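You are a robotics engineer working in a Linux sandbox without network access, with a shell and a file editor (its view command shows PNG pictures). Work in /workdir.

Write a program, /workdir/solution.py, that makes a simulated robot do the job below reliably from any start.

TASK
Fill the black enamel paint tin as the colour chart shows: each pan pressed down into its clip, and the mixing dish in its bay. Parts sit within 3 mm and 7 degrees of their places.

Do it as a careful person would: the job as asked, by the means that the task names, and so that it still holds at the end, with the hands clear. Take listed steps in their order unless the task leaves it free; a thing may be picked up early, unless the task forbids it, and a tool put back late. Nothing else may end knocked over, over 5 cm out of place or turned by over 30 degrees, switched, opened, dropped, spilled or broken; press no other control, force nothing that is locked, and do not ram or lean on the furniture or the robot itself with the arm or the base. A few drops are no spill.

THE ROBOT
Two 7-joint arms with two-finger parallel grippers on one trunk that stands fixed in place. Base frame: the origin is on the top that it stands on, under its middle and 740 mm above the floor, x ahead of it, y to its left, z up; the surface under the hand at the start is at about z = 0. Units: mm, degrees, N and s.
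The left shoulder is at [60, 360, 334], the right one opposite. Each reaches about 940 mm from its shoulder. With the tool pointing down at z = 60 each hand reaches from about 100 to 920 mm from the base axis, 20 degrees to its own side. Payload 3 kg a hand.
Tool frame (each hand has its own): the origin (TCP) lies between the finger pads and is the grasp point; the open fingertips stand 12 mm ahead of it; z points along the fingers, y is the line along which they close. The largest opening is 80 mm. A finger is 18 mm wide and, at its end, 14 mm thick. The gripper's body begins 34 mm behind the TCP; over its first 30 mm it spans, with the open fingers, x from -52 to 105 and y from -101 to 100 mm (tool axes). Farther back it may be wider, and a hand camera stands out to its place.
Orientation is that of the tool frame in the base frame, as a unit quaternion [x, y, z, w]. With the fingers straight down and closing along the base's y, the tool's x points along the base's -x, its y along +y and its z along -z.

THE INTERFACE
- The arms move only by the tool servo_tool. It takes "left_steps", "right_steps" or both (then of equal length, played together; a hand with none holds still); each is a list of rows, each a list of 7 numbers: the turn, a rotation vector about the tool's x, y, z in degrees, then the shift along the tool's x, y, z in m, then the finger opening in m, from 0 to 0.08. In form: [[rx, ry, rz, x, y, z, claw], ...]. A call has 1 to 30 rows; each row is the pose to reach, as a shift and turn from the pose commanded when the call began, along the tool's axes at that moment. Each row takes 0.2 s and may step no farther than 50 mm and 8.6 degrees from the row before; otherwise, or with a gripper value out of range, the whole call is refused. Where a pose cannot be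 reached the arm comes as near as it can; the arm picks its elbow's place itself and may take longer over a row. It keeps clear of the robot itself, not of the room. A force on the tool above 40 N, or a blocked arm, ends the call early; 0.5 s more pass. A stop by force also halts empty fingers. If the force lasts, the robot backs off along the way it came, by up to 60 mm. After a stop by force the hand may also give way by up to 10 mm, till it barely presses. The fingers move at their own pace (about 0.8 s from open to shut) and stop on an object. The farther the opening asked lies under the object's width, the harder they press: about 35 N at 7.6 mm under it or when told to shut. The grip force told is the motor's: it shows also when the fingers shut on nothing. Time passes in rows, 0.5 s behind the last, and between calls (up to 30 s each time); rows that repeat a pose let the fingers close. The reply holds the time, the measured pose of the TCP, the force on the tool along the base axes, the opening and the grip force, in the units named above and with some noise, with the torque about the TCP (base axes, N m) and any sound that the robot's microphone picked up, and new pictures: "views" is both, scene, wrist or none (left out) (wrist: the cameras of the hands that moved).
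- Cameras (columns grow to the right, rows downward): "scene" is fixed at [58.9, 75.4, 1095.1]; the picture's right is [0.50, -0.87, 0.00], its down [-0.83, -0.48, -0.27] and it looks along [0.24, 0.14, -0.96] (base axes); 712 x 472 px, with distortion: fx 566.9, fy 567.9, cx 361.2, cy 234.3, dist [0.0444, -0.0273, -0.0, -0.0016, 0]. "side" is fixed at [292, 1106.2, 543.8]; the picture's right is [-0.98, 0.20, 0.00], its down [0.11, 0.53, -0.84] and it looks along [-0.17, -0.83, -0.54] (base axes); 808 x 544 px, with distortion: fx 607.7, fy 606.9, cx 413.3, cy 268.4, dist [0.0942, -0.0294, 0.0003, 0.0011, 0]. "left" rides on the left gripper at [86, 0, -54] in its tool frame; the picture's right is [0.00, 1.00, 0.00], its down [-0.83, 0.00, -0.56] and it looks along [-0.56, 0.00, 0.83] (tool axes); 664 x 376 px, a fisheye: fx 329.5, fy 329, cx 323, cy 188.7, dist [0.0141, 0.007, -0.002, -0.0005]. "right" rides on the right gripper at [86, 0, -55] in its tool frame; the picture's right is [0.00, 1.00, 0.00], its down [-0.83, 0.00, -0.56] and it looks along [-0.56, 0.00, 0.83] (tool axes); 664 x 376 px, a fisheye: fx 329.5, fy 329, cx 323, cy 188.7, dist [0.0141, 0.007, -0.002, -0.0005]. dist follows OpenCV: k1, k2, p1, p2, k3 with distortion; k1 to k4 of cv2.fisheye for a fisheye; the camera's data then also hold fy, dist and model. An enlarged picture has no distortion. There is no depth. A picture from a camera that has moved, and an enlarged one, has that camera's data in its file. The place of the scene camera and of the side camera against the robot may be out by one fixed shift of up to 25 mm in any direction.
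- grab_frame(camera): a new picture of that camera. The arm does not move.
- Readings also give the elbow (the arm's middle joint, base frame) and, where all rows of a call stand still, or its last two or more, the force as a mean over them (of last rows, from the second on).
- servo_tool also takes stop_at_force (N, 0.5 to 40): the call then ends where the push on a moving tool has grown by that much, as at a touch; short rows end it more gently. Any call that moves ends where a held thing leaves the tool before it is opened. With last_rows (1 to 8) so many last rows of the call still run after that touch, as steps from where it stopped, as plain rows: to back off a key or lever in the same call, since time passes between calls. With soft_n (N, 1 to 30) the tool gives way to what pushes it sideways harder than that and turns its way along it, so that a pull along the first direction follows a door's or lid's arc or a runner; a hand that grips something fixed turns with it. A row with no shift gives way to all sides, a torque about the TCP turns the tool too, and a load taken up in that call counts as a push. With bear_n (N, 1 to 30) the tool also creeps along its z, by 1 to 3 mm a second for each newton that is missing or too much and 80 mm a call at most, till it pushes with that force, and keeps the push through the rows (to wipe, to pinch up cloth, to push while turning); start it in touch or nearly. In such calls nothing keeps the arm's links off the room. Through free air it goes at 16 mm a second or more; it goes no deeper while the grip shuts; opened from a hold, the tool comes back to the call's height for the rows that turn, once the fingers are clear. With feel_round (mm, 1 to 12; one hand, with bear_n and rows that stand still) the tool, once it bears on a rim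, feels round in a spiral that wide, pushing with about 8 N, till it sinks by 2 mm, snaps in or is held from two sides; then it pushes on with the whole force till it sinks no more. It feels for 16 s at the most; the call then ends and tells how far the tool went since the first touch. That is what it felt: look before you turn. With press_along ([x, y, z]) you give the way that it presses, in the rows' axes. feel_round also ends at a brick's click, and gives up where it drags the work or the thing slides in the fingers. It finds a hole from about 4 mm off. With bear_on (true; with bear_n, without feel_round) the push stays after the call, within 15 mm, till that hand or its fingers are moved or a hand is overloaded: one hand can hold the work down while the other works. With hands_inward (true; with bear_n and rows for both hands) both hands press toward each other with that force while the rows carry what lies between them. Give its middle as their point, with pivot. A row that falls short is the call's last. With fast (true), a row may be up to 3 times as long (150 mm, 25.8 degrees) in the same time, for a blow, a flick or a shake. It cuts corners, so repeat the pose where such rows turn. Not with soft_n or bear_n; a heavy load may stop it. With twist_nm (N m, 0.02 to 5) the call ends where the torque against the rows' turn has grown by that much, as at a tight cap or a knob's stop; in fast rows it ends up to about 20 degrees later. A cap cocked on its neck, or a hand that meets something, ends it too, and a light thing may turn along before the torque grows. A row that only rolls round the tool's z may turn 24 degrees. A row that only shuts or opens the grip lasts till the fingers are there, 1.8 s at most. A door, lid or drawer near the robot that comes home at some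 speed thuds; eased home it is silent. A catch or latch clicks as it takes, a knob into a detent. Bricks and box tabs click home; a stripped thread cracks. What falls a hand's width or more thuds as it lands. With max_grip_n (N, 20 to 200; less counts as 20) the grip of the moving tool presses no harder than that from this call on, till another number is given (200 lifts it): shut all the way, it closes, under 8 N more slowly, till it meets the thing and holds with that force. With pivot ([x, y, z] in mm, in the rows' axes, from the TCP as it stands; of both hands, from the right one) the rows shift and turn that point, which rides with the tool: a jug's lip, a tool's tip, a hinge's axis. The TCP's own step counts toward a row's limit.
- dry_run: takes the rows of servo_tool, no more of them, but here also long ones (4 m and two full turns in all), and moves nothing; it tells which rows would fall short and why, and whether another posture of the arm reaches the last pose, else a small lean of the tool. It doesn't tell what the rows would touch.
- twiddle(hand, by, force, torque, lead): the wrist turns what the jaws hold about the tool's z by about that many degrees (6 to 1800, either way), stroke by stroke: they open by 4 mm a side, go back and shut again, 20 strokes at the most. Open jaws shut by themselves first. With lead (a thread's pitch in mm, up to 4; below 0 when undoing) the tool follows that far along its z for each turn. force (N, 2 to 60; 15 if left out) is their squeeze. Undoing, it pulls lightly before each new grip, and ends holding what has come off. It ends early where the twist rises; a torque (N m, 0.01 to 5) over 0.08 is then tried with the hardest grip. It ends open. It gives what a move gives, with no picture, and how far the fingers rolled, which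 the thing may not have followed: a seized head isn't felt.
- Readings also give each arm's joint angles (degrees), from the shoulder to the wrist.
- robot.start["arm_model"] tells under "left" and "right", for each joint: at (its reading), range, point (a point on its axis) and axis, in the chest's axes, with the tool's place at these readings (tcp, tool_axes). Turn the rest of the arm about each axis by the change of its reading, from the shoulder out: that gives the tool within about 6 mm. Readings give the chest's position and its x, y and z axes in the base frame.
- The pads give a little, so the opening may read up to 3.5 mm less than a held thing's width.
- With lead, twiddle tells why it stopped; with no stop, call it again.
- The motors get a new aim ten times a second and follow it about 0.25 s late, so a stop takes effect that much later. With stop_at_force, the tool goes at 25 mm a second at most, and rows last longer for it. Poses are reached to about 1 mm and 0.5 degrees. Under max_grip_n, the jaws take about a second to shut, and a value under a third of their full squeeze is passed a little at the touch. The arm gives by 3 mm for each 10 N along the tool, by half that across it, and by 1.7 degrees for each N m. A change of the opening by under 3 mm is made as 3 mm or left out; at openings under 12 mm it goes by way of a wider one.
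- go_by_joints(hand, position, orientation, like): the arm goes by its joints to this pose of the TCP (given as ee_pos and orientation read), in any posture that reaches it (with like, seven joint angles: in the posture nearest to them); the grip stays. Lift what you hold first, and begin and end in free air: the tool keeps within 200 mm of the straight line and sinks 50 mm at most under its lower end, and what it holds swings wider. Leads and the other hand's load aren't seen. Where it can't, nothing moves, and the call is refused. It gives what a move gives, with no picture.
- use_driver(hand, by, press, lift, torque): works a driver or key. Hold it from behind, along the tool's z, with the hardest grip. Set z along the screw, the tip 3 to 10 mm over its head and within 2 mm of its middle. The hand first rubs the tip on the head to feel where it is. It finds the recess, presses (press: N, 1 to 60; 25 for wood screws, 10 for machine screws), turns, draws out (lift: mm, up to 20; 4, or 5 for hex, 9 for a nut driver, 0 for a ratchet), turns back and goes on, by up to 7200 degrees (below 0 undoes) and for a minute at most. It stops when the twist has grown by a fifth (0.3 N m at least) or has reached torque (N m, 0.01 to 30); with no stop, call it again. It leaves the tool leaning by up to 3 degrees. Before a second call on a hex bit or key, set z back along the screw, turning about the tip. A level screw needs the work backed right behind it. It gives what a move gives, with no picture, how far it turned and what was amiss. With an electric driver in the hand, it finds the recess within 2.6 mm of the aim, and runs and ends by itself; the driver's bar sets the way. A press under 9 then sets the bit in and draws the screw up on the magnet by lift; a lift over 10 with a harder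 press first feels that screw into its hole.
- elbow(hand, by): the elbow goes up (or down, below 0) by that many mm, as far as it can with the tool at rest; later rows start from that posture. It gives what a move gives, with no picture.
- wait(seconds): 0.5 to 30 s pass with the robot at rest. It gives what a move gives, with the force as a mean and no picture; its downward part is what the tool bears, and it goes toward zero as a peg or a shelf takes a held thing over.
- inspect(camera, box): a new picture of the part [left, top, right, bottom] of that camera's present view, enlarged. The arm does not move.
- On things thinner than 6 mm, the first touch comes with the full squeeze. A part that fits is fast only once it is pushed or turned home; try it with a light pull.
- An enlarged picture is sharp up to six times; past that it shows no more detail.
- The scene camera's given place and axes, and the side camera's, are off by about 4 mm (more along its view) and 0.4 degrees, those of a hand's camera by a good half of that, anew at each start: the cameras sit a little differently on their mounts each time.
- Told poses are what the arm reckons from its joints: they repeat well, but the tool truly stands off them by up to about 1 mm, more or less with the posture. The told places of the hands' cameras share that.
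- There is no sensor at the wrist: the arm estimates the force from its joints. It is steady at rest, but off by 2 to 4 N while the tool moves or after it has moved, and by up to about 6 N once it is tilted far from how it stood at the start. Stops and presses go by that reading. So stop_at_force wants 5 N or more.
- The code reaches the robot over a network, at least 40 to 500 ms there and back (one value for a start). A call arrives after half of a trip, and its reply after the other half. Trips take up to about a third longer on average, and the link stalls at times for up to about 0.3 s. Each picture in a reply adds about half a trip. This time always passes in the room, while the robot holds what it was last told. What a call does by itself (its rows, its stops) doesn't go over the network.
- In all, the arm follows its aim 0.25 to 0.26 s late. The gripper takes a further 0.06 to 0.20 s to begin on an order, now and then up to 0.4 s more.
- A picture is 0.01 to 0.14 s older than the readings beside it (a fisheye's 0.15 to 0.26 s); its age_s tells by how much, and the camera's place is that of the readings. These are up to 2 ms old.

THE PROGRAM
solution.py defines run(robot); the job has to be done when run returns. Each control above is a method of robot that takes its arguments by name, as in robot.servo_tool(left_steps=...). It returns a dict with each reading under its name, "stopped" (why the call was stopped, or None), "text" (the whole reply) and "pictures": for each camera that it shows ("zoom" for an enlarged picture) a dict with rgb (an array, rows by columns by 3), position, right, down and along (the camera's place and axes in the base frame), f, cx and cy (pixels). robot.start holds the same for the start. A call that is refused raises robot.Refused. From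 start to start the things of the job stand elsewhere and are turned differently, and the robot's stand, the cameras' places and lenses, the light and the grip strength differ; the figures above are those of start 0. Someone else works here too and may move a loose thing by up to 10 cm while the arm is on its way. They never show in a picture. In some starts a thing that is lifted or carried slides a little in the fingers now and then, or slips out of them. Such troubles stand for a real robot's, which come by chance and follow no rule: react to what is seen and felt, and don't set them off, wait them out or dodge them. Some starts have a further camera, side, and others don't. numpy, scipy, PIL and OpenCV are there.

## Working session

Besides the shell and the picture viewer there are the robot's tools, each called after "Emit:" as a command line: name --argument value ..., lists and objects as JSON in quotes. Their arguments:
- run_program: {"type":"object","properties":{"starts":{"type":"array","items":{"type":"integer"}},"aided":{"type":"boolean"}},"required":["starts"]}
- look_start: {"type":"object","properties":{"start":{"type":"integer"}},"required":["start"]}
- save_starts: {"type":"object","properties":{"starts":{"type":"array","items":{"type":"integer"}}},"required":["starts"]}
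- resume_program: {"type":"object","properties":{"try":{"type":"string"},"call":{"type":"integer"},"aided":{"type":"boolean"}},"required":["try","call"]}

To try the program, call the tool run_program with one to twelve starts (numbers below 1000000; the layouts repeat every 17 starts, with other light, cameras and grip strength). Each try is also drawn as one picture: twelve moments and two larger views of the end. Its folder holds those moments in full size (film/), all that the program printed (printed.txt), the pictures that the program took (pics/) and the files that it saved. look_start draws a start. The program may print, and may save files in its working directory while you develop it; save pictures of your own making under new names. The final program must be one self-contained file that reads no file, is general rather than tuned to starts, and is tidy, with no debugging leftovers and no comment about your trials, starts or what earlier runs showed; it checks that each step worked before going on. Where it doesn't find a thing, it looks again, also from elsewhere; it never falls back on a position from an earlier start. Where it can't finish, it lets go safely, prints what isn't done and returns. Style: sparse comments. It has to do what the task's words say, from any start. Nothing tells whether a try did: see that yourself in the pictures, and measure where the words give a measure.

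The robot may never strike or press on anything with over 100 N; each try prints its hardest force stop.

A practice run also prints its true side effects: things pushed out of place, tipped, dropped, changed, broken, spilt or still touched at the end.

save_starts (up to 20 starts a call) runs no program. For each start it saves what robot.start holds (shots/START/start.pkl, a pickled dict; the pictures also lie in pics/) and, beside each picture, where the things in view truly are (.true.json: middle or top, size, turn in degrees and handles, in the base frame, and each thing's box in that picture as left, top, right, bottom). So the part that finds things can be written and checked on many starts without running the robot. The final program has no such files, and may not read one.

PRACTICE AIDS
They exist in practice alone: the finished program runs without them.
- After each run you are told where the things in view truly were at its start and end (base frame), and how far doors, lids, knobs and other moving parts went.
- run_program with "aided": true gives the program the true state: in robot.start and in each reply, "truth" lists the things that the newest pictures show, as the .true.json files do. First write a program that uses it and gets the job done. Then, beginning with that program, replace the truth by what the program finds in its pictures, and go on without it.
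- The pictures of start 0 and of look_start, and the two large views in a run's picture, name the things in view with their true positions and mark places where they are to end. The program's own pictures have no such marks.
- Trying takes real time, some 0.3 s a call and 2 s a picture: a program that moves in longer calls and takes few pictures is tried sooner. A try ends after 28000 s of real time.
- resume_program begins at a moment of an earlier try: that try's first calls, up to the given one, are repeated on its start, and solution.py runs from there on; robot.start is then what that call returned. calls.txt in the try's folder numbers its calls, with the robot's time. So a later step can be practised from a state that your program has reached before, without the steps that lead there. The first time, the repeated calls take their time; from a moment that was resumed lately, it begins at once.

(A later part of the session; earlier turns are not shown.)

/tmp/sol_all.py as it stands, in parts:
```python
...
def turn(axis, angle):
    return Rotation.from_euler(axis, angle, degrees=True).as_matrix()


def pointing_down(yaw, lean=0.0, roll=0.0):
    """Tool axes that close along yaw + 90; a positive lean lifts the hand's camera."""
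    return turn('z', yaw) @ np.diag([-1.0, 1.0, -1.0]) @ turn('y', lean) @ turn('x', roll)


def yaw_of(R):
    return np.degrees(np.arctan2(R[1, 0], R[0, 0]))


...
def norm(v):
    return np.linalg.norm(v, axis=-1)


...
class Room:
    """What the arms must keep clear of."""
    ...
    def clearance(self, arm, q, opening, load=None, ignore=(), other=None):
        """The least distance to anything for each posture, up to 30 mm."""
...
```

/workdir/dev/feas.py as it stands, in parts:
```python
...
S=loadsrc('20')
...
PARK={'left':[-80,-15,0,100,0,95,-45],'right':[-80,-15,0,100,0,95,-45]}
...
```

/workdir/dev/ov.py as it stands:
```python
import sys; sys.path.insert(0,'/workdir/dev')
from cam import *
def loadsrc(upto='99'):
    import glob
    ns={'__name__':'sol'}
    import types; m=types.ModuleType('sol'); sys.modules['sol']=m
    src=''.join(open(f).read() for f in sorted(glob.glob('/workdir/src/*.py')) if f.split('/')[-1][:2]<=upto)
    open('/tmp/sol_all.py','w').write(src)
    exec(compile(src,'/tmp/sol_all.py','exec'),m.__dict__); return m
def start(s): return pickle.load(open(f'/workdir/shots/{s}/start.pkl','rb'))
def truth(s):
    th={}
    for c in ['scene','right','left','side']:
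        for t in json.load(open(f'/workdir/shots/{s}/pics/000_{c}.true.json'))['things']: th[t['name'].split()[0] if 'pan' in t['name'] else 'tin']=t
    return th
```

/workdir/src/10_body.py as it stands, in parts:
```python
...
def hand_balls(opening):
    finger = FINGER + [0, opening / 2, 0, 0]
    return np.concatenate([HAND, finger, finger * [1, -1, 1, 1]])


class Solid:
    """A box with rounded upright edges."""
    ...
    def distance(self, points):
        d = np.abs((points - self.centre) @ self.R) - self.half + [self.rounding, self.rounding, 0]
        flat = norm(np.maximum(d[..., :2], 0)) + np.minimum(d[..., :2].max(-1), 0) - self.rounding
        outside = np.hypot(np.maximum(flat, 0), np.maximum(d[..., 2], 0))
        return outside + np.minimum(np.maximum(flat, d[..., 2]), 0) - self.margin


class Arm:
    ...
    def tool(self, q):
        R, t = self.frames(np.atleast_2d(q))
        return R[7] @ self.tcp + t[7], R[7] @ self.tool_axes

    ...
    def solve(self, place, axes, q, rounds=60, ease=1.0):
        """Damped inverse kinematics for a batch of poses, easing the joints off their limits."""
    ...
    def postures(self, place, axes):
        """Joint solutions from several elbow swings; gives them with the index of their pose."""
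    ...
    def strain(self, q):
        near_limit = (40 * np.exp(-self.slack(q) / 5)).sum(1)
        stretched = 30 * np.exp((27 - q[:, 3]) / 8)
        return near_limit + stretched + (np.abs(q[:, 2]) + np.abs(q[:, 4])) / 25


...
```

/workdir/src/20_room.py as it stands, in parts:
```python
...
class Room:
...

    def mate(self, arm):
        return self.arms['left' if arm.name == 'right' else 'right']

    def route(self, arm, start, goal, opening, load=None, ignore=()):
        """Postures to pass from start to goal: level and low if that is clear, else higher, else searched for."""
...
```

```bash
cd /workdir; cat > /tmp/f2.py <<'E'
import sys; sys.path.insert(0,'/workdir/dev')
from feas import *
st=start(2); th=truth(2)
arms={h:S.Arm(h,st['arm_model'][h],np.array(st['chest position'])) for h in ('left','right')}
room=S.Room(arms); room.joints=PARK
hb=S.hand_balls(0)[len(S.HAND):]
for name,c in (('orange2',[76,468,12]),('lemon11',[139,433,12]),('x',[150,360,12]),('y',[30,475,12])):
  keys=list(S.product(range(0,360,15),(-15,0,15,30,45),(-20,-10,0,10,20)))
  R=np.array([S.pointing_down(*k) for k in keys]); P=[]
  for r in R:
    w=hb[:,:3]@r.T; lo=w[:,2].min(); P.append(np.array(c)-np.r_[w[w[:,2]<lo+.5].mean(0)[:2],lo-1])
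  P=np.array(P)
  for h,a in arms.items():
    q,i=a.postures(P,R); 
    if not len(q): continue
    g=room.clearance(a,q,0,None,(),[-160,-15,0,100,0,95,-45]); o=np.argsort(-g)[:5]
    print(name,h,len(q),(g>0).sum(),[(keys[i[k]],round(g[k],1)) for k in o]); print(q[o[0]].round())
E
python3 /tmp/f2.py
```

```text
orange2 left 370 119 [((45, 45, -10), np.float64(8.2)), ((45, 45, -10), np.float64(8.2)), ((60, 45, -10), np.float64(7.2)), ((60, 45, -10), np.float64(7.2)), ((105, 45, 10), np.float64(6.7))]
[ 58.  77. -56. 169.  76.  83. -60.]
orange2 right 771 0 [((0, 45, -20), np.float64(-50.7)), ((0, 45, -20), np.float64(-50.8)), ((240, 15, 20), np.float64(-53.6)), ((270, 30, 20), np.float64(-54.0)), ((270, 30, 20), np.float64(-54.0))]
[72. 90. 33. 30. 19. 55. 68.]
lemon11 left 397 134 [((15, 45, 20), np.float64(11.5)), ((15, 45, 20), np.float64(11.5)), ((75, 45, -20), np.float64(11.5)), ((0, 45, 20), np.float64(11.5)), ((0, 45, 20), np.float64(11.5))]
[-32.  14.  -6. 171.   6.  43. -21.]
lemon11 right 1354 4 [((345, 45, 0), np.float64(6.5)), ((345, 45, 0), np.float64(6.5)), ((345, 45, 0), np.float64(6.5)), ((345, 45, 0), np.float64(6.5)), ((0, 45, -20), np.float64(-0.4))]
[69. 83. 18. 36. 29. 67. 73.]
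x left 295 0 [((330, 45, 20), np.float64(-1.6)), ((30, 45, -20), np.float64(-1.6)), ((30, 45, -20), np.float64(-1.6)), ((315, 45, 20), np.float64(-2.0)), ((45, 45, -20), np.float64(-2.2))]
[104.  58. -61. 168.  68.  82. -66.]
x right 2324 0 [((330, 45, 20), np.float64(-1.6)), ((330, 45, 20), np.float64(-1.6)), ((330, 45, 20), np.float64(-1.6)), ((330, 45, 20), np.float64(-1.6)), ((30, 45, -20), np.float64(-1.6))]
[ 93.  72. -38.  63.  82.  90.  63.]
y left 439 129 [((105, 45, 10), np.float64(11.5)), ((60, 45, -10), np.float64(11.5)), ((60, 45, -10), np.float64(11.5)), ((105, 45, 10), np.float64(11.5)), ((75, 45, -20), np.float64(11.5))]
[146.  71.  62. 164. -70.  86.  48.]
y right 670 0 [((270, 15, -20), np.float64(-30.4)), ((270, 15, -20), np.float64(-40.1)), ((255, 30, -20), np.float64(-46.0)), ((255, 30, -20), np.float64(-46.0)), ((255, 30, -20), np.float64(-46.0))]
[ 108.   86.  -39.   34.   20.   54. -170.]
```

```bash
cd /workdir; cat > src/30_camera.py <<'E'
# ---------------------------------------------------------------- pictures

class View:
    """A picture with its camera."""

    def __init__(self, picture, shift=0.0, twist=np.eye(3)):
        self.rgb = np.asarray(picture['rgb'])
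        self.origin = np.array(picture['position'], float) + shift
        self.axes = twist @ np.array([picture['right'], picture['down'], picture['along']], float).T
        self.focal = np.array([picture['f'], picture.get('fy', picture['f'])])
        self.middle = np.array([picture['cx'], picture['cy']])
        self.fisheye = picture['dist'] if picture.get('model') == 'fisheye' else None
        self.size = np.array(self.rgb.shape[1::-1])
        self.hidden = np.zeros(self.rgb.shape[:2], np.uint8)

    def pixels(self, points):
        local = (np.asarray(points) - self.origin) @ self.axes
        if self.fisheye is None:
            return local[..., :2] / np.maximum(local[..., 2:], 1e-3) * self.focal + self.middle
        off = norm(local[..., :2]) + 1e-9
        angle = np.minimum(np.arctan2(off, local[..., 2]), 1.4)
        angle = angle * np.polyval([*self.fisheye[::-1], 1], angle ** 2)
        return local[..., :2] * (angle / off)[..., None] * self.focal + self.middle

    def hide(self, balls):
        """Masks what the balls cover."""
        ring = np.linspace(0, 2 * np.pi, 14)[:, None]
        for ball in balls:
            sight = ball[:3] - self.origin
            if sight @ self.axes[:, 2] > ball[3]:
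                across = np.linalg.svd(sight[None])[2][1:] * ball[3]
                outline = self.pixels(ball[:3] + np.cos(ring) * across[0] + np.sin(ring) * across[1])
                cv2.fillPoly(self.hidden, [np.clip(outline, -9999, 9999).astype(np.int32)], 1)

    def sees(self, points):
        at = np.round(self.pixels(points)).clip(-1, self.size).astype(int)
        inside = ((at >= 2) & (at < self.size - 2)).all(-1)
        at = at * inside[..., None]
        return inside & (self.hidden[at[..., 1], at[..., 0]] == 0)

    def sample(self, points, image=None):
        at = self.pixels(points).astype(np.float32)
        image = self.rgb if image is None else image
        return cv2.remap(image, at[..., 0], at[..., 1], cv2.INTER_LINEAR, borderMode=cv2.BORDER_REPLICATE)

    def ground(self, pixel, height):
        """Where a pixel of an enlarged picture meets a level."""
        sight = self.axes @ np.append((np.asarray(pixel) - self.middle) / self.focal, 1)
        return self.origin + sight * (height - self.origin[2]) / min(sight[2], -0.2)


def sheet(centre, size, pitch, R=np.eye(3)):
    """A grid of points in the x-y plane of a frame."""
    u, v = (np.arange(-side / 2, side / 2 + 1e-6, pitch) for side in size)
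    return centre + u[None, :, None] * R[:, 0] + v[:, None, None] * R[:, 1]


E
cat > src/60_hand.py <<'E'
# ---------------------------------------------------------------- driving a hand

LENS = np.array([86.0, 0.0, -54.0])
PARKS = [(-80, -15, 0, 100, 0, 95, -45), (-150, -10, 0, 95, 0, 95, -45), (0, -25, 0, 70, 0, 120, -45)]


class Trouble(Exception):
    """A step did not work; the job looks again and goes on."""


class Hand:
    def __init__(self, robot, room, name):
        self.robot, self.room, self.name, self.arm = robot, room, name, room.arms[name]
        self.note(robot.start)
        self.aim = (self.place, self.axes)
        self.asked = min(self.width, 80.0)
        self.load = None
        self.camera = robot.start['pictures'].get(name)
        self.lens_shift, self.lens_twist = np.zeros(3), np.eye(3)

    def note(self, reply):
        self.place = np.array(reply[self.name + '_ee_pos'], float)
        self.axes = Rotation.from_quat(reply[self.name + '_orientation']).as_matrix()
        self.width = reply[self.name + '_gripper_width']
        self.force = np.array(reply[self.name + '_ft_force'], float)
        self.joints = self.room.joints[self.name] = np.array(reply[self.name + '_joint angles'], float)
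        return reply['stopped']

    def rows(self, place, axes, step):
        shift = self.aim[1].T @ (place - self.aim[0])
        twist = Rotation.from_matrix(self.aim[1].T @ axes).as_rotvec(degrees=True)
        count = int(max(1, np.ceil(norm(shift) / step), np.ceil(norm(twist) / 6)))
        return [np.r_[twist * k / count, shift * k / count / 1000, self.asked / 1000].tolist()
                for k in range(1, count + 1)]

    def reaches(self, place, axes):
        reply = self.robot.dry_run(**{self.name + '_steps': self.rows(place, axes, 15)[-30:]})
        return 'fall short' not in reply['text']

    def glide(self, place, axes=None, step=12.0, hold=0, **options):
        """A straight move; gives the reason where it was stopped."""
        axes = self.aim[1] if axes is None else axes
        step = max(step, norm(place - self.aim[0]) / (29 - hold))
        rows = self.rows(place, axes, step)
        stopped = self.note(self.robot.servo_tool(**{self.name + '_steps': rows + rows[-1:] * hold}, **options))
        way = place - self.aim[0]
        if stopped:
            place = self.aim[0] + way * ((self.place - self.aim[0]) @ way) / max(way @ way, 1e-6)
        self.aim = (place, axes) if norm(place - self.place) < 6 else (self.place, self.axes)
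        return stopped

    def grip(self, opening):
        self.asked = opening
        return self.glide(self.aim[0], hold=2)

    def travel(self, goal, ignore=()):
        """Goes to a posture by a clear way; tells whether it got there."""
        path = self.room.route(self.arm, self.joints, np.array(goal, float), self.width, self.load, ignore)
        for stop in path or ():
            hops = int(np.abs((stop - self.joints) * [1, 1, 1, 1, 0.7, 0.7, 0.3]).max() / 55) + 1
            for q in np.linspace(self.joints, stop, hops + 1)[1:]:
                (place,), (axes,) = self.arm.tool(q)
                try:
                    reply = self.robot.go_by_joints(hand=self.name, position=place.tolist(), like=q.tolist(),
                                                    orientation=Rotation.from_matrix(axes).as_quat().tolist())
                except self.robot.Refused as refusal:
                    log('refused', self.name, q.round(), refusal)
                    return False
                stopped = self.note(reply)
                self.aim = (self.place, self.axes) if stopped else (place, axes)
                log('hop', self.name, place.round(), q.round(), (self.joints - q).round(), reply['time'], stopped)
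                if stopped:
                    raise Trouble(f'the {self.name} arm was stopped: {stopped}')
        return path is not None

    def park(self, posture=PARKS[0]):
        return np.abs(self.joints - posture).max() < 8 or self.travel(posture)

    def picture(self, points=None):
        """A picture of the hand's camera, enlarged to the given points if there are any."""
        if points is None:
            picture = self.camera = self.robot.grab_frame(camera=self.name)['pictures'][self.name]
        else:
            whole = View(self.camera)
            whole.origin = self.place + self.axes @ self.mount[0]
            whole.axes = self.axes @ self.mount[1]
            at = whole.pixels(points).reshape(-1, 2)
            low = np.clip(at.min(0), 0, whole.size - 40)
            box = np.r_[low, np.clip(at.max(0), low + 40, whole.size)]
            picture = self.robot.inspect(camera=self.name, box=[int(side) for side in box])['pictures']['zoom']
        view = View(picture, self.axes @ self.lens_shift, self.axes @ self.lens_twist @ self.axes.T)
        finger = np.array([[x, y + self.width / 2, z, 6] for x in (-5, 0, 5) for z in range(8, -36, -4)
                           for y in np.array([3.5, 8, 12]) + np.clip(-0.7 * (z + 5), 0, 12)], float)
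        for ball in (finger, finger * [1, -1, 1, 1]):
            view.hide(np.c_[self.place + ball[:, :3] @ self.axes.T, ball[:, 3]])
        keep(self, view, picture)
        return view

    def viewpoints(self, spot, distance, slants=(0, 15, 30, 45), yaws=range(0, 360, 30)):
        """Postures that show a spot, best first."""
        options = list(product(yaws, slants))
        axes = np.array([pointing_down(yaw, 24 - slant) for yaw, slant in options])
        sight = np.array([turn('z', yaw) @ turn('y', -slant) @ -UP for yaw, slant in options])
        q, index = self.arm.postures(spot - distance * sight - axes @ LENS, axes)
        if not len(q):
            return []
        line = spot - sight[index, None] * np.linspace(25, distance - 30, 20)[:, None]
        blocked = self.room.shadowed(self.arm, q, line)
        cost = (self.arm.strain(q) + np.array(options)[index, 1] / 3 + np.abs(q - self.joints).max(1) / 30)
        clear = (self.room.clearance(self.arm, q, self.width, self.load) > 10) & ~blocked
        return [(cost[k], q[k]) for k in np.argsort(cost) if clear[k]]


E
python3 - <<'E'
s=open('/workdir/src/60_hand.py').read()
s=s.replace("""        self.camera = robot.start['pictures'].get(name)
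""","""        self.camera = robot.start['pictures'].get(name) or robot.grab_frame(camera=name)['pictures'][name]
        view = View(self.camera)
        self.mount = (self.axes.T @ (view.origin - self.place), self.axes.T @ view.axes)
""").replace("picture = self.camera = self.robot.grab_frame","picture = self.robot.grab_frame")
open('/workdir/src/60_hand.py','w').write(s)
s=open('/workdir/src/20_room.py').read()
s=s.replace("""    def mate(self, arm):""","""    def shadowed(self, arm, q, lines):
        \"\"\"Whether the robot or the chart stands in a line of sight, for each posture.\"\"\"
        mate = self.mate(arm)
        gap = np.min([solid.distance(lines) for key in ('fixtures', 'chart') for solid in self.solids.get(key, ())], 0)
        for who, balls in ((arm, arm.balls(q)), (mate, mate.balls(np.array([self.joints[mate.name]])))):
            gap = np.minimum(gap, (norm(lines[:, :, None] - balls[:, None]) - who.body[:, 3]).min(2))
        return gap.min(1) < 6

    def mate(self, arm):""")
open('/workdir/src/20_room.py','w').write(s)
E
cat > dev/hooks.py <<'E'
import pickle, time
_count = [0]
def log(*a):
    with open('log.txt', 'a') as f: print(*a, file=f)
def keep(hand, view, picture, tag=[None]):
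    _count[0] += 1
    pic = dict(picture); ok, pic['rgb'] = cv2.imencode('.png', np.ascontiguousarray(pic['rgb'][..., ::-1]))
    pickle.dump(dict(pic=pic, hand=hand.name, place=hand.place, axes=hand.axes, width=hand.width, joints=dict(hand.room.joints),
                     origin=view.origin, vaxes=view.axes, hidden=np.packbits(view.hidden)), open(f'k{_count[0]:03d}.pkl', 'wb'))
    log('picture', _count[0], hand.name, 'zoom' if view.fisheye is None else 'whole')
E
cat > dev/survey_main.py <<'E'

def run(robot):
    chest = np.array(robot.start['chest position'])
    arms = {name: Arm(name, robot.start['arm_model'][name], chest) for name in ('left', 'right')}
    room = Room(arms)
    hands = {name: Hand(robot, room, name) for name in arms}
    for hand in hands.values():
        hand.asked = 80.0
        hand.glide(np.array([min(hand.place[0], 440), hand.place[1], 370]), step=40)
    room.solids['unseen'] = [Solid((500, 0, 80), (1200, 3000, 160)), Solid((750, 0, 140), (500, 3000, 280)), Solid((950, 0, 500), (540, 3000, 1000))]
    plan = {'left': [(420, 330), (420, 600), (330, 800), (130, 700), (90, 510), (230, 440)],
            'right': [(420, 80), (430, -170), (380, -420), (150, -170), (120, 40), (70, 210), (230, 240)]}
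    for name, spots in plan.items():
        hand = hands[name]
        t0 = time.time()
        log('park', hands[room.mate(hand.arm).name].park())
        for spot in spots:
            spot = np.array([*spot, 10.])
            for cost, q in hand.viewpoints(spot, 360)[:4]:
                if hand.travel(q):
                    log('spot', spot, round(cost, 1), time.time() - t0)
                    hand.picture()
                    hand.picture(sheet(spot, (300, 300), 150, turn('z', yaw_of(hand.axes))))
                    side = hand.axes[:, 1] * 55
                    qs, ok = hand.arm.solve(hand.place + [side, -side], np.array([hand.axes] * 2), [hand.joints] * 2, 25, .3)
                    gap = np.where(ok, room.clearance(hand.arm, qs, 80) - hand.arm.strain(qs) / 3, -99)
                    hand.travel(qs[gap.argmax()])
                    hand.picture()
                    break
            else:
                log('no view', spot)
E
cat > dev/build.sh <<'E'
#!/bin/bash
# dev build: build.sh [extra main file]
cd /workdir; cat src/*.py dev/hooks.py "$@" > solution.py; python3 -m py_compile solution.py && echo built
E
chmod +x dev/build.sh; dev/build.sh dev/survey_main.py
```

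```text
built
```

Emit:
run_program --starts '[0,5,14]'

```text
start 0: the program crashed; ended at 7 s after 4 calls; force stops 1, the hardest at 94 N; side effects: none; picture: runs/007_start0/film.png
truly, at the start (base frame, mm): black enamel paint tin middle [301.0, 264.0, 11.0], turned -97.0 degrees; lemon watercolour pan middle [371.0, 437.0, 6.0], turned -129.0 degrees; orange watercolour pan middle [387.0, 541.0, 6.0], turned 117.0 degrees; scarlet watercolour pan middle [348.0, 63.0, 12.0], turned -91.0 degrees; rose watercolour pan middle [382.0, 592.0, 6.0], turned -86.0 degrees; violet watercolour pan middle [226.0, -80.0, 12.0], turned -26.0 degrees; cobalt watercolour pan middle [174.0, -173.0, 6.0], turned -64.0 degrees; sky watercolour pan middle [448.0, 95.0, 6.0], turned -129.0 degrees; teal watercolour pan middle [108.0, 605.0, 6.0], turned -154.0 degrees; lime watercolour pan middle [236.0, 562.0, 12.0], turned -33.0 degrees; forest watercolour pan middle [537.0, -60.0, 6.0], turned -81.0 degrees; ochre watercolour pan middle [258.0, 679.0, 6.0], turned 36.0 degrees; sienna watercolour pan middle [422.0, 441.0, 6.0], turned -78.0 degrees; maroon watercolour pan middle [83.0, -21.0, 6.0], turned -144.0 degrees; grey watercolour pan middle [229.0, 507.0, 12.0], turned -160.0 degrees; black watercolour pan middle [270.0, -196.0, 6.0], turned -174.0 degrees
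truly, at the end (base frame, mm): black enamel paint tin middle [301.0, 264.0, 11.0], turned -97.0 degrees; lemon watercolour pan middle [371.0, 437.0, 6.0], turned -129.0 degrees; orange watercolour pan middle [387.0, 541.0, 6.0], turned 117.0 degrees; scarlet watercolour pan middle [348.0, 63.0, 12.0], turned -91.0 degrees; rose watercolour pan middle [382.0, 592.0, 6.0], turned -86.0 degrees; violet watercolour pan middle [226.0, -80.0, 12.0], turned -26.0 degrees; cobalt watercolour pan middle [174.0, -173.0, 6.0], turned -64.0 degrees; sky watercolour pan middle [448.0, 95.0, 6.0], turned -129.0 degrees; teal watercolour pan middle [108.0, 605.0, 6.0], turned -154.0 degrees; lime watercolour pan middle [236.0, 562.0, 12.0], turned -33.0 degrees; forest watercolour pan middle [537.0, -60.0, 6.0], turned -81.0 degrees; ochre watercolour pan middle [258.0, 679.0, 6.0], turned 36.0 degrees; sienna watercolour pan middle [422.0, 441.0, 6.0], turned -78.0 degrees; maroon watercolour pan middle [83.0, -21.0, 6.0], turned -144.0 degrees; grey watercolour pan middle [229.0, 507.0, 12.0], turned -160.0 degrees; black watercolour pan middle [270.0, -196.0, 6.0], turned -174.0 degrees
Traceback (most recent call last):
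  File "solution.py", line 495, in run
    log('park', hands[room.mate(hand.arm).name].park())
                ~~~~~~~~~~~~~~~~~~~~~~~~~~~~~~~~~~~~^^
  File "solution.py", line 433, in park
    return np.abs(self.joints - posture).max() < 8 or self.travel(posture)
                                                      ~~~~~~~~~~~^^^^^^^^^
  File "solution.py", line 429, in travel
    raise Trouble(f'the {self.name} arm was stopped: {stopped}')
<run_path>.Trouble: the right arm was stopped: stopped (right hand): the force on the tool passed its limit at 94 N (the readings are from after the stop); the commanded pose is now the measured one

start 5: the program crashed; ended at 9 s after 5 calls; force stops 1, the hardest at 77 N; side effects: none; picture: runs/007_start5/film.png
truly, at the start (base frame, mm): black enamel paint tin middle [307.0, 157.0, 11.0], turned -85.0 degrees; lemon watercolour pan middle [460.0, 550.0, 6.0], turned 39.0 degrees; orange watercolour pan middle [169.0, 29.0, 6.0], turned 165.0 degrees; scarlet watercolour pan middle [25.0, -151.0, 6.0], turned -169.0 degrees; rose watercolour pan middle [404.0, 591.0, 6.0], turned 164.0 degrees; violet watercolour pan middle [297.0, -129.0, 12.0], turned 177.0 degrees; cobalt watercolour pan middle [288.0, -29.0, 12.0], turned 144.0 degrees; sky watercolour pan middle [221.0, -271.0, 6.0], turned -91.0 degrees; teal watercolour pan middle [180.0, 543.0, 6.0], turned -143.0 degrees; lime watercolour pan middle [435.0, 368.0, 6.0], turned 114.0 degrees; forest watercolour pan middle [467.0, -22.0, 6.0], turned 158.0 degrees; ochre watercolour pan middle [447.0, 425.0, 6.0], turned 40.0 degrees; sienna watercolour pan middle [329.0, 353.0, 12.0], turned 160.0 degrees; maroon watercolour pan middle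 [475.0, -232.0, 6.0], turned -44.0 degrees; grey watercolour pan middle [185.0, 314.0, 6.0], turned 167.0 degrees; black watercolour pan middle [177.0, -226.0, 6.0], turned -78.0 degrees
truly, at the end (base frame, mm): black enamel paint tin middle [307.0, 157.0, 11.0], turned -85.0 degrees; lemon watercolour pan middle [460.0, 550.0, 6.0], turned 39.0 degrees; orange watercolour pan middle [169.0, 29.0, 6.0], turned 165.0 degrees; scarlet watercolour pan middle [25.0, -151.0, 6.0], turned -169.0 degrees; rose watercolour pan middle [404.0, 591.0, 6.0], turned 164.0 degrees; violet watercolour pan middle [297.0, -129.0, 12.0], turned 177.0 degrees; cobalt watercolour pan middle [288.0, -29.0, 12.0], turned 144.0 degrees; sky watercolour pan middle [221.0, -271.0, 6.0], turned -91.0 degrees; teal watercolour pan middle [180.0, 543.0, 6.0], turned -143.0 degrees; lime watercolour pan middle [435.0, 368.0, 6.0], turned 114.0 degrees; forest watercolour pan middle [467.0, -22.0, 6.0], turned 158.0 degrees; ochre watercolour pan middle [447.0, 425.0, 6.0], turned 40.0 degrees; sienna watercolour pan middle [329.0, 353.0, 12.0], turned 160.0 degrees; maroon watercolour pan middle [475.0, -232.0, 6.0], turned -44.0 degrees; grey watercolour pan middle [185.0, 314.0, 6.0], turned 167.0 degrees; black watercolour pan middle [177.0, -226.0, 6.0], turned -78.0 degrees
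Traceback (most recent call last):
  File "solution.py", line 495, in run
    log('park', hands[room.mate(hand.arm).name].park())
                ~~~~~~~~~~~~~~~~~~~~~~~~~~~~~~~~~~~~^^
  File "solution.py", line 433, in park
    return np.abs(self.joints - posture).max() < 8 or self.travel(posture)
                                                      ~~~~~~~~~~~^^^^^^^^^
  File "solution.py", line 429, in travel
    raise Trouble(f'the {self.name} arm was stopped: {stopped}')
<run_path>.Trouble: the right arm was stopped: stopped (right hand): the force on the tool passed its limit at 77 N (the readings are from after the stop); the commanded pose is now the measured one

start 14: the program crashed; ended at 7 s after 4 calls; force stops 1, the hardest at 102 N; side effects: none; picture: runs/007_start14/film.png
truly, at the start (base frame, mm): black enamel paint tin middle [292.0, 357.0, 11.0], turned -78.0 degrees; lemon watercolour pan middle [164.0, 286.0, 6.0], turned 176.0 degrees; orange watercolour pan middle [393.0, 590.0, 6.0], turned -109.0 degrees; scarlet watercolour pan middle [444.0, 129.0, 6.0], turned 1.0 degrees; rose watercolour pan middle [394.0, 541.0, 6.0], turned -81.0 degrees; violet watercolour pan middle [574.0, 79.0, 6.0], turned -54.0 degrees; cobalt watercolour pan middle [277.0, -37.0, 6.0], turned -8.0 degrees; sky watercolour pan middle [326.0, 31.0, 12.0], turned -112.0 degrees; teal watercolour pan middle [353.0, 763.0, 6.0], turned 18.0 degrees; lime watercolour pan middle [130.0, 544.0, 6.0], turned -82.0 degrees; forest watercolour pan middle [336.0, 177.0, 12.0], turned 75.0 degrees; ochre watercolour pan middle [431.0, 648.0, 6.0], turned 140.0 degrees; sienna watercolour pan middle [322.0, 632.0, 12.0], turned -164.0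 degrees; maroon watercolour pan middle [246.0, 163.0, 12.0], turned -101.0 degrees; grey watercolour pan middle [22.0, 696.0, 6.0], turned -84.0 degrees; black watercolour pan middle [401.0, -50.0, 6.0], turned -123.0 degrees
truly, at the end (base frame, mm): black enamel paint tin middle [292.0, 357.0, 11.0], turned -78.0 degrees; lemon watercolour pan middle [164.0, 286.0, 6.0], turned 176.0 degrees; orange watercolour pan middle [393.0, 590.0, 6.0], turned -109.0 degrees; scarlet watercolour pan middle [444.0, 129.0, 6.0], turned 1.0 degrees; rose watercolour pan middle [394.0, 541.0, 6.0], turned -81.0 degrees; violet watercolour pan middle [574.0, 79.0, 6.0], turned -54.0 degrees; cobalt watercolour pan middle [277.0, -37.0, 6.0], turned -8.0 degrees; sky watercolour pan middle [326.0, 31.0, 12.0], turned -112.0 degrees; teal watercolour pan middle [353.0, 763.0, 6.0], turned 18.0 degrees; lime watercolour pan middle [130.0, 544.0, 6.0], turned -82.0 degrees; forest watercolour pan middle [336.0, 177.0, 12.0], turned 75.0 degrees; ochre watercolour pan middle [431.0, 648.0, 6.0], turned 140.0 degrees; sienna watercolour pan middle [322.0, 632.0, 12.0], turned -164.0 degrees; maroon watercolour pan middle [246.0, 163.0, 12.0], turned -101.0 degrees; grey watercolour pan middle [22.0, 696.0, 6.0], turned -84.0 degrees; black watercolour pan middle [401.0, -50.0, 6.0], turned -123.0 degrees
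Traceback (most recent call last):
  File "solution.py", line 495, in run
    log('park', hands[room.mate(hand.arm).name].park())
                ~~~~~~~~~~~~~~~~~~~~~~~~~~~~~~~~~~~~^^
  File "solution.py", line 433, in park
    return np.abs(self.joints - posture).max() < 8 or self.travel(posture)
                                                      ~~~~~~~~~~~^^^^^^^^^
  File "solution.py", line 429, in travel
    raise Trouble(f'the {self.name} arm was stopped: {stopped}')
<run_path>.Trouble: the right arm was stopped: stopped (right hand): the force on the tool passed its limit at 102 N (the readings are from after the stop); the commanded pose is now the measured one
```

```bash
cd /workdir; ls runs; grep -v picture runs/007_start0/log.txt | cut -c1-170 | head -50; grep -h "refused\|no view\|park" runs/00[789]*/log.txt
```

```text
002_start0
003_start0
004_start0
005_start0
006_start0
007_start0
007_start14
007_start5
hop right [ 603. -306.  440.] [  2.  -3.   4. 106.  -0.  77.  17.] [ 0. -0. -0.  0.  0. -0.  0.] 4.6 None
hop right [ 465. -667.  507.] [-39.  -9.   2. 103.  -0.  86. -14.] [ 9.  1. -0.  1.  1. -2.  5.] 6.7 stopped (right hand): the force on the tool passed its limit at 94 N 
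```

```bash
cd /workdir && ls runs && ls runs/007_start0 runs/007_start0/film && cat runs/007_start0/calls.txt | tail -20 && wc -l src/*.py dev/*.py
```

```text
002_start0
003_start0
004_start0
005_start0
006_start0
007_start0
007_start14
007_start5
runs/007_start0:
calls.txt
film
film.png
log.txt
pics
printed.txt
solution.py

runs/007_start0/film:
00_0s.png
01_0s.png
02_0s.png
03_7s.png
04_7s.png
05_7s.png
06_7s.png
07_7s.png
08_7s.png
09_7s.png
10_7s.png
11_7s.png
1 0.9 s servo_tool
2 2.3 s servo_tool
3 4.6 s go_by_joints
4 6.7 s go_by_joints
   34 src/00_head.py
  143 src/10_body.py
  120 src/20_room.py
   57 src/30_camera.py
  115 src/60_hand.py
   39 dev/base.py
   57 dev/cam.py
   42 dev/feas.py
   10 dev/hooks.py
   30 dev/kin.py
   15 dev/mont.py
   15 dev/ov.py
   31 dev/survey_main.py
  708 total
```

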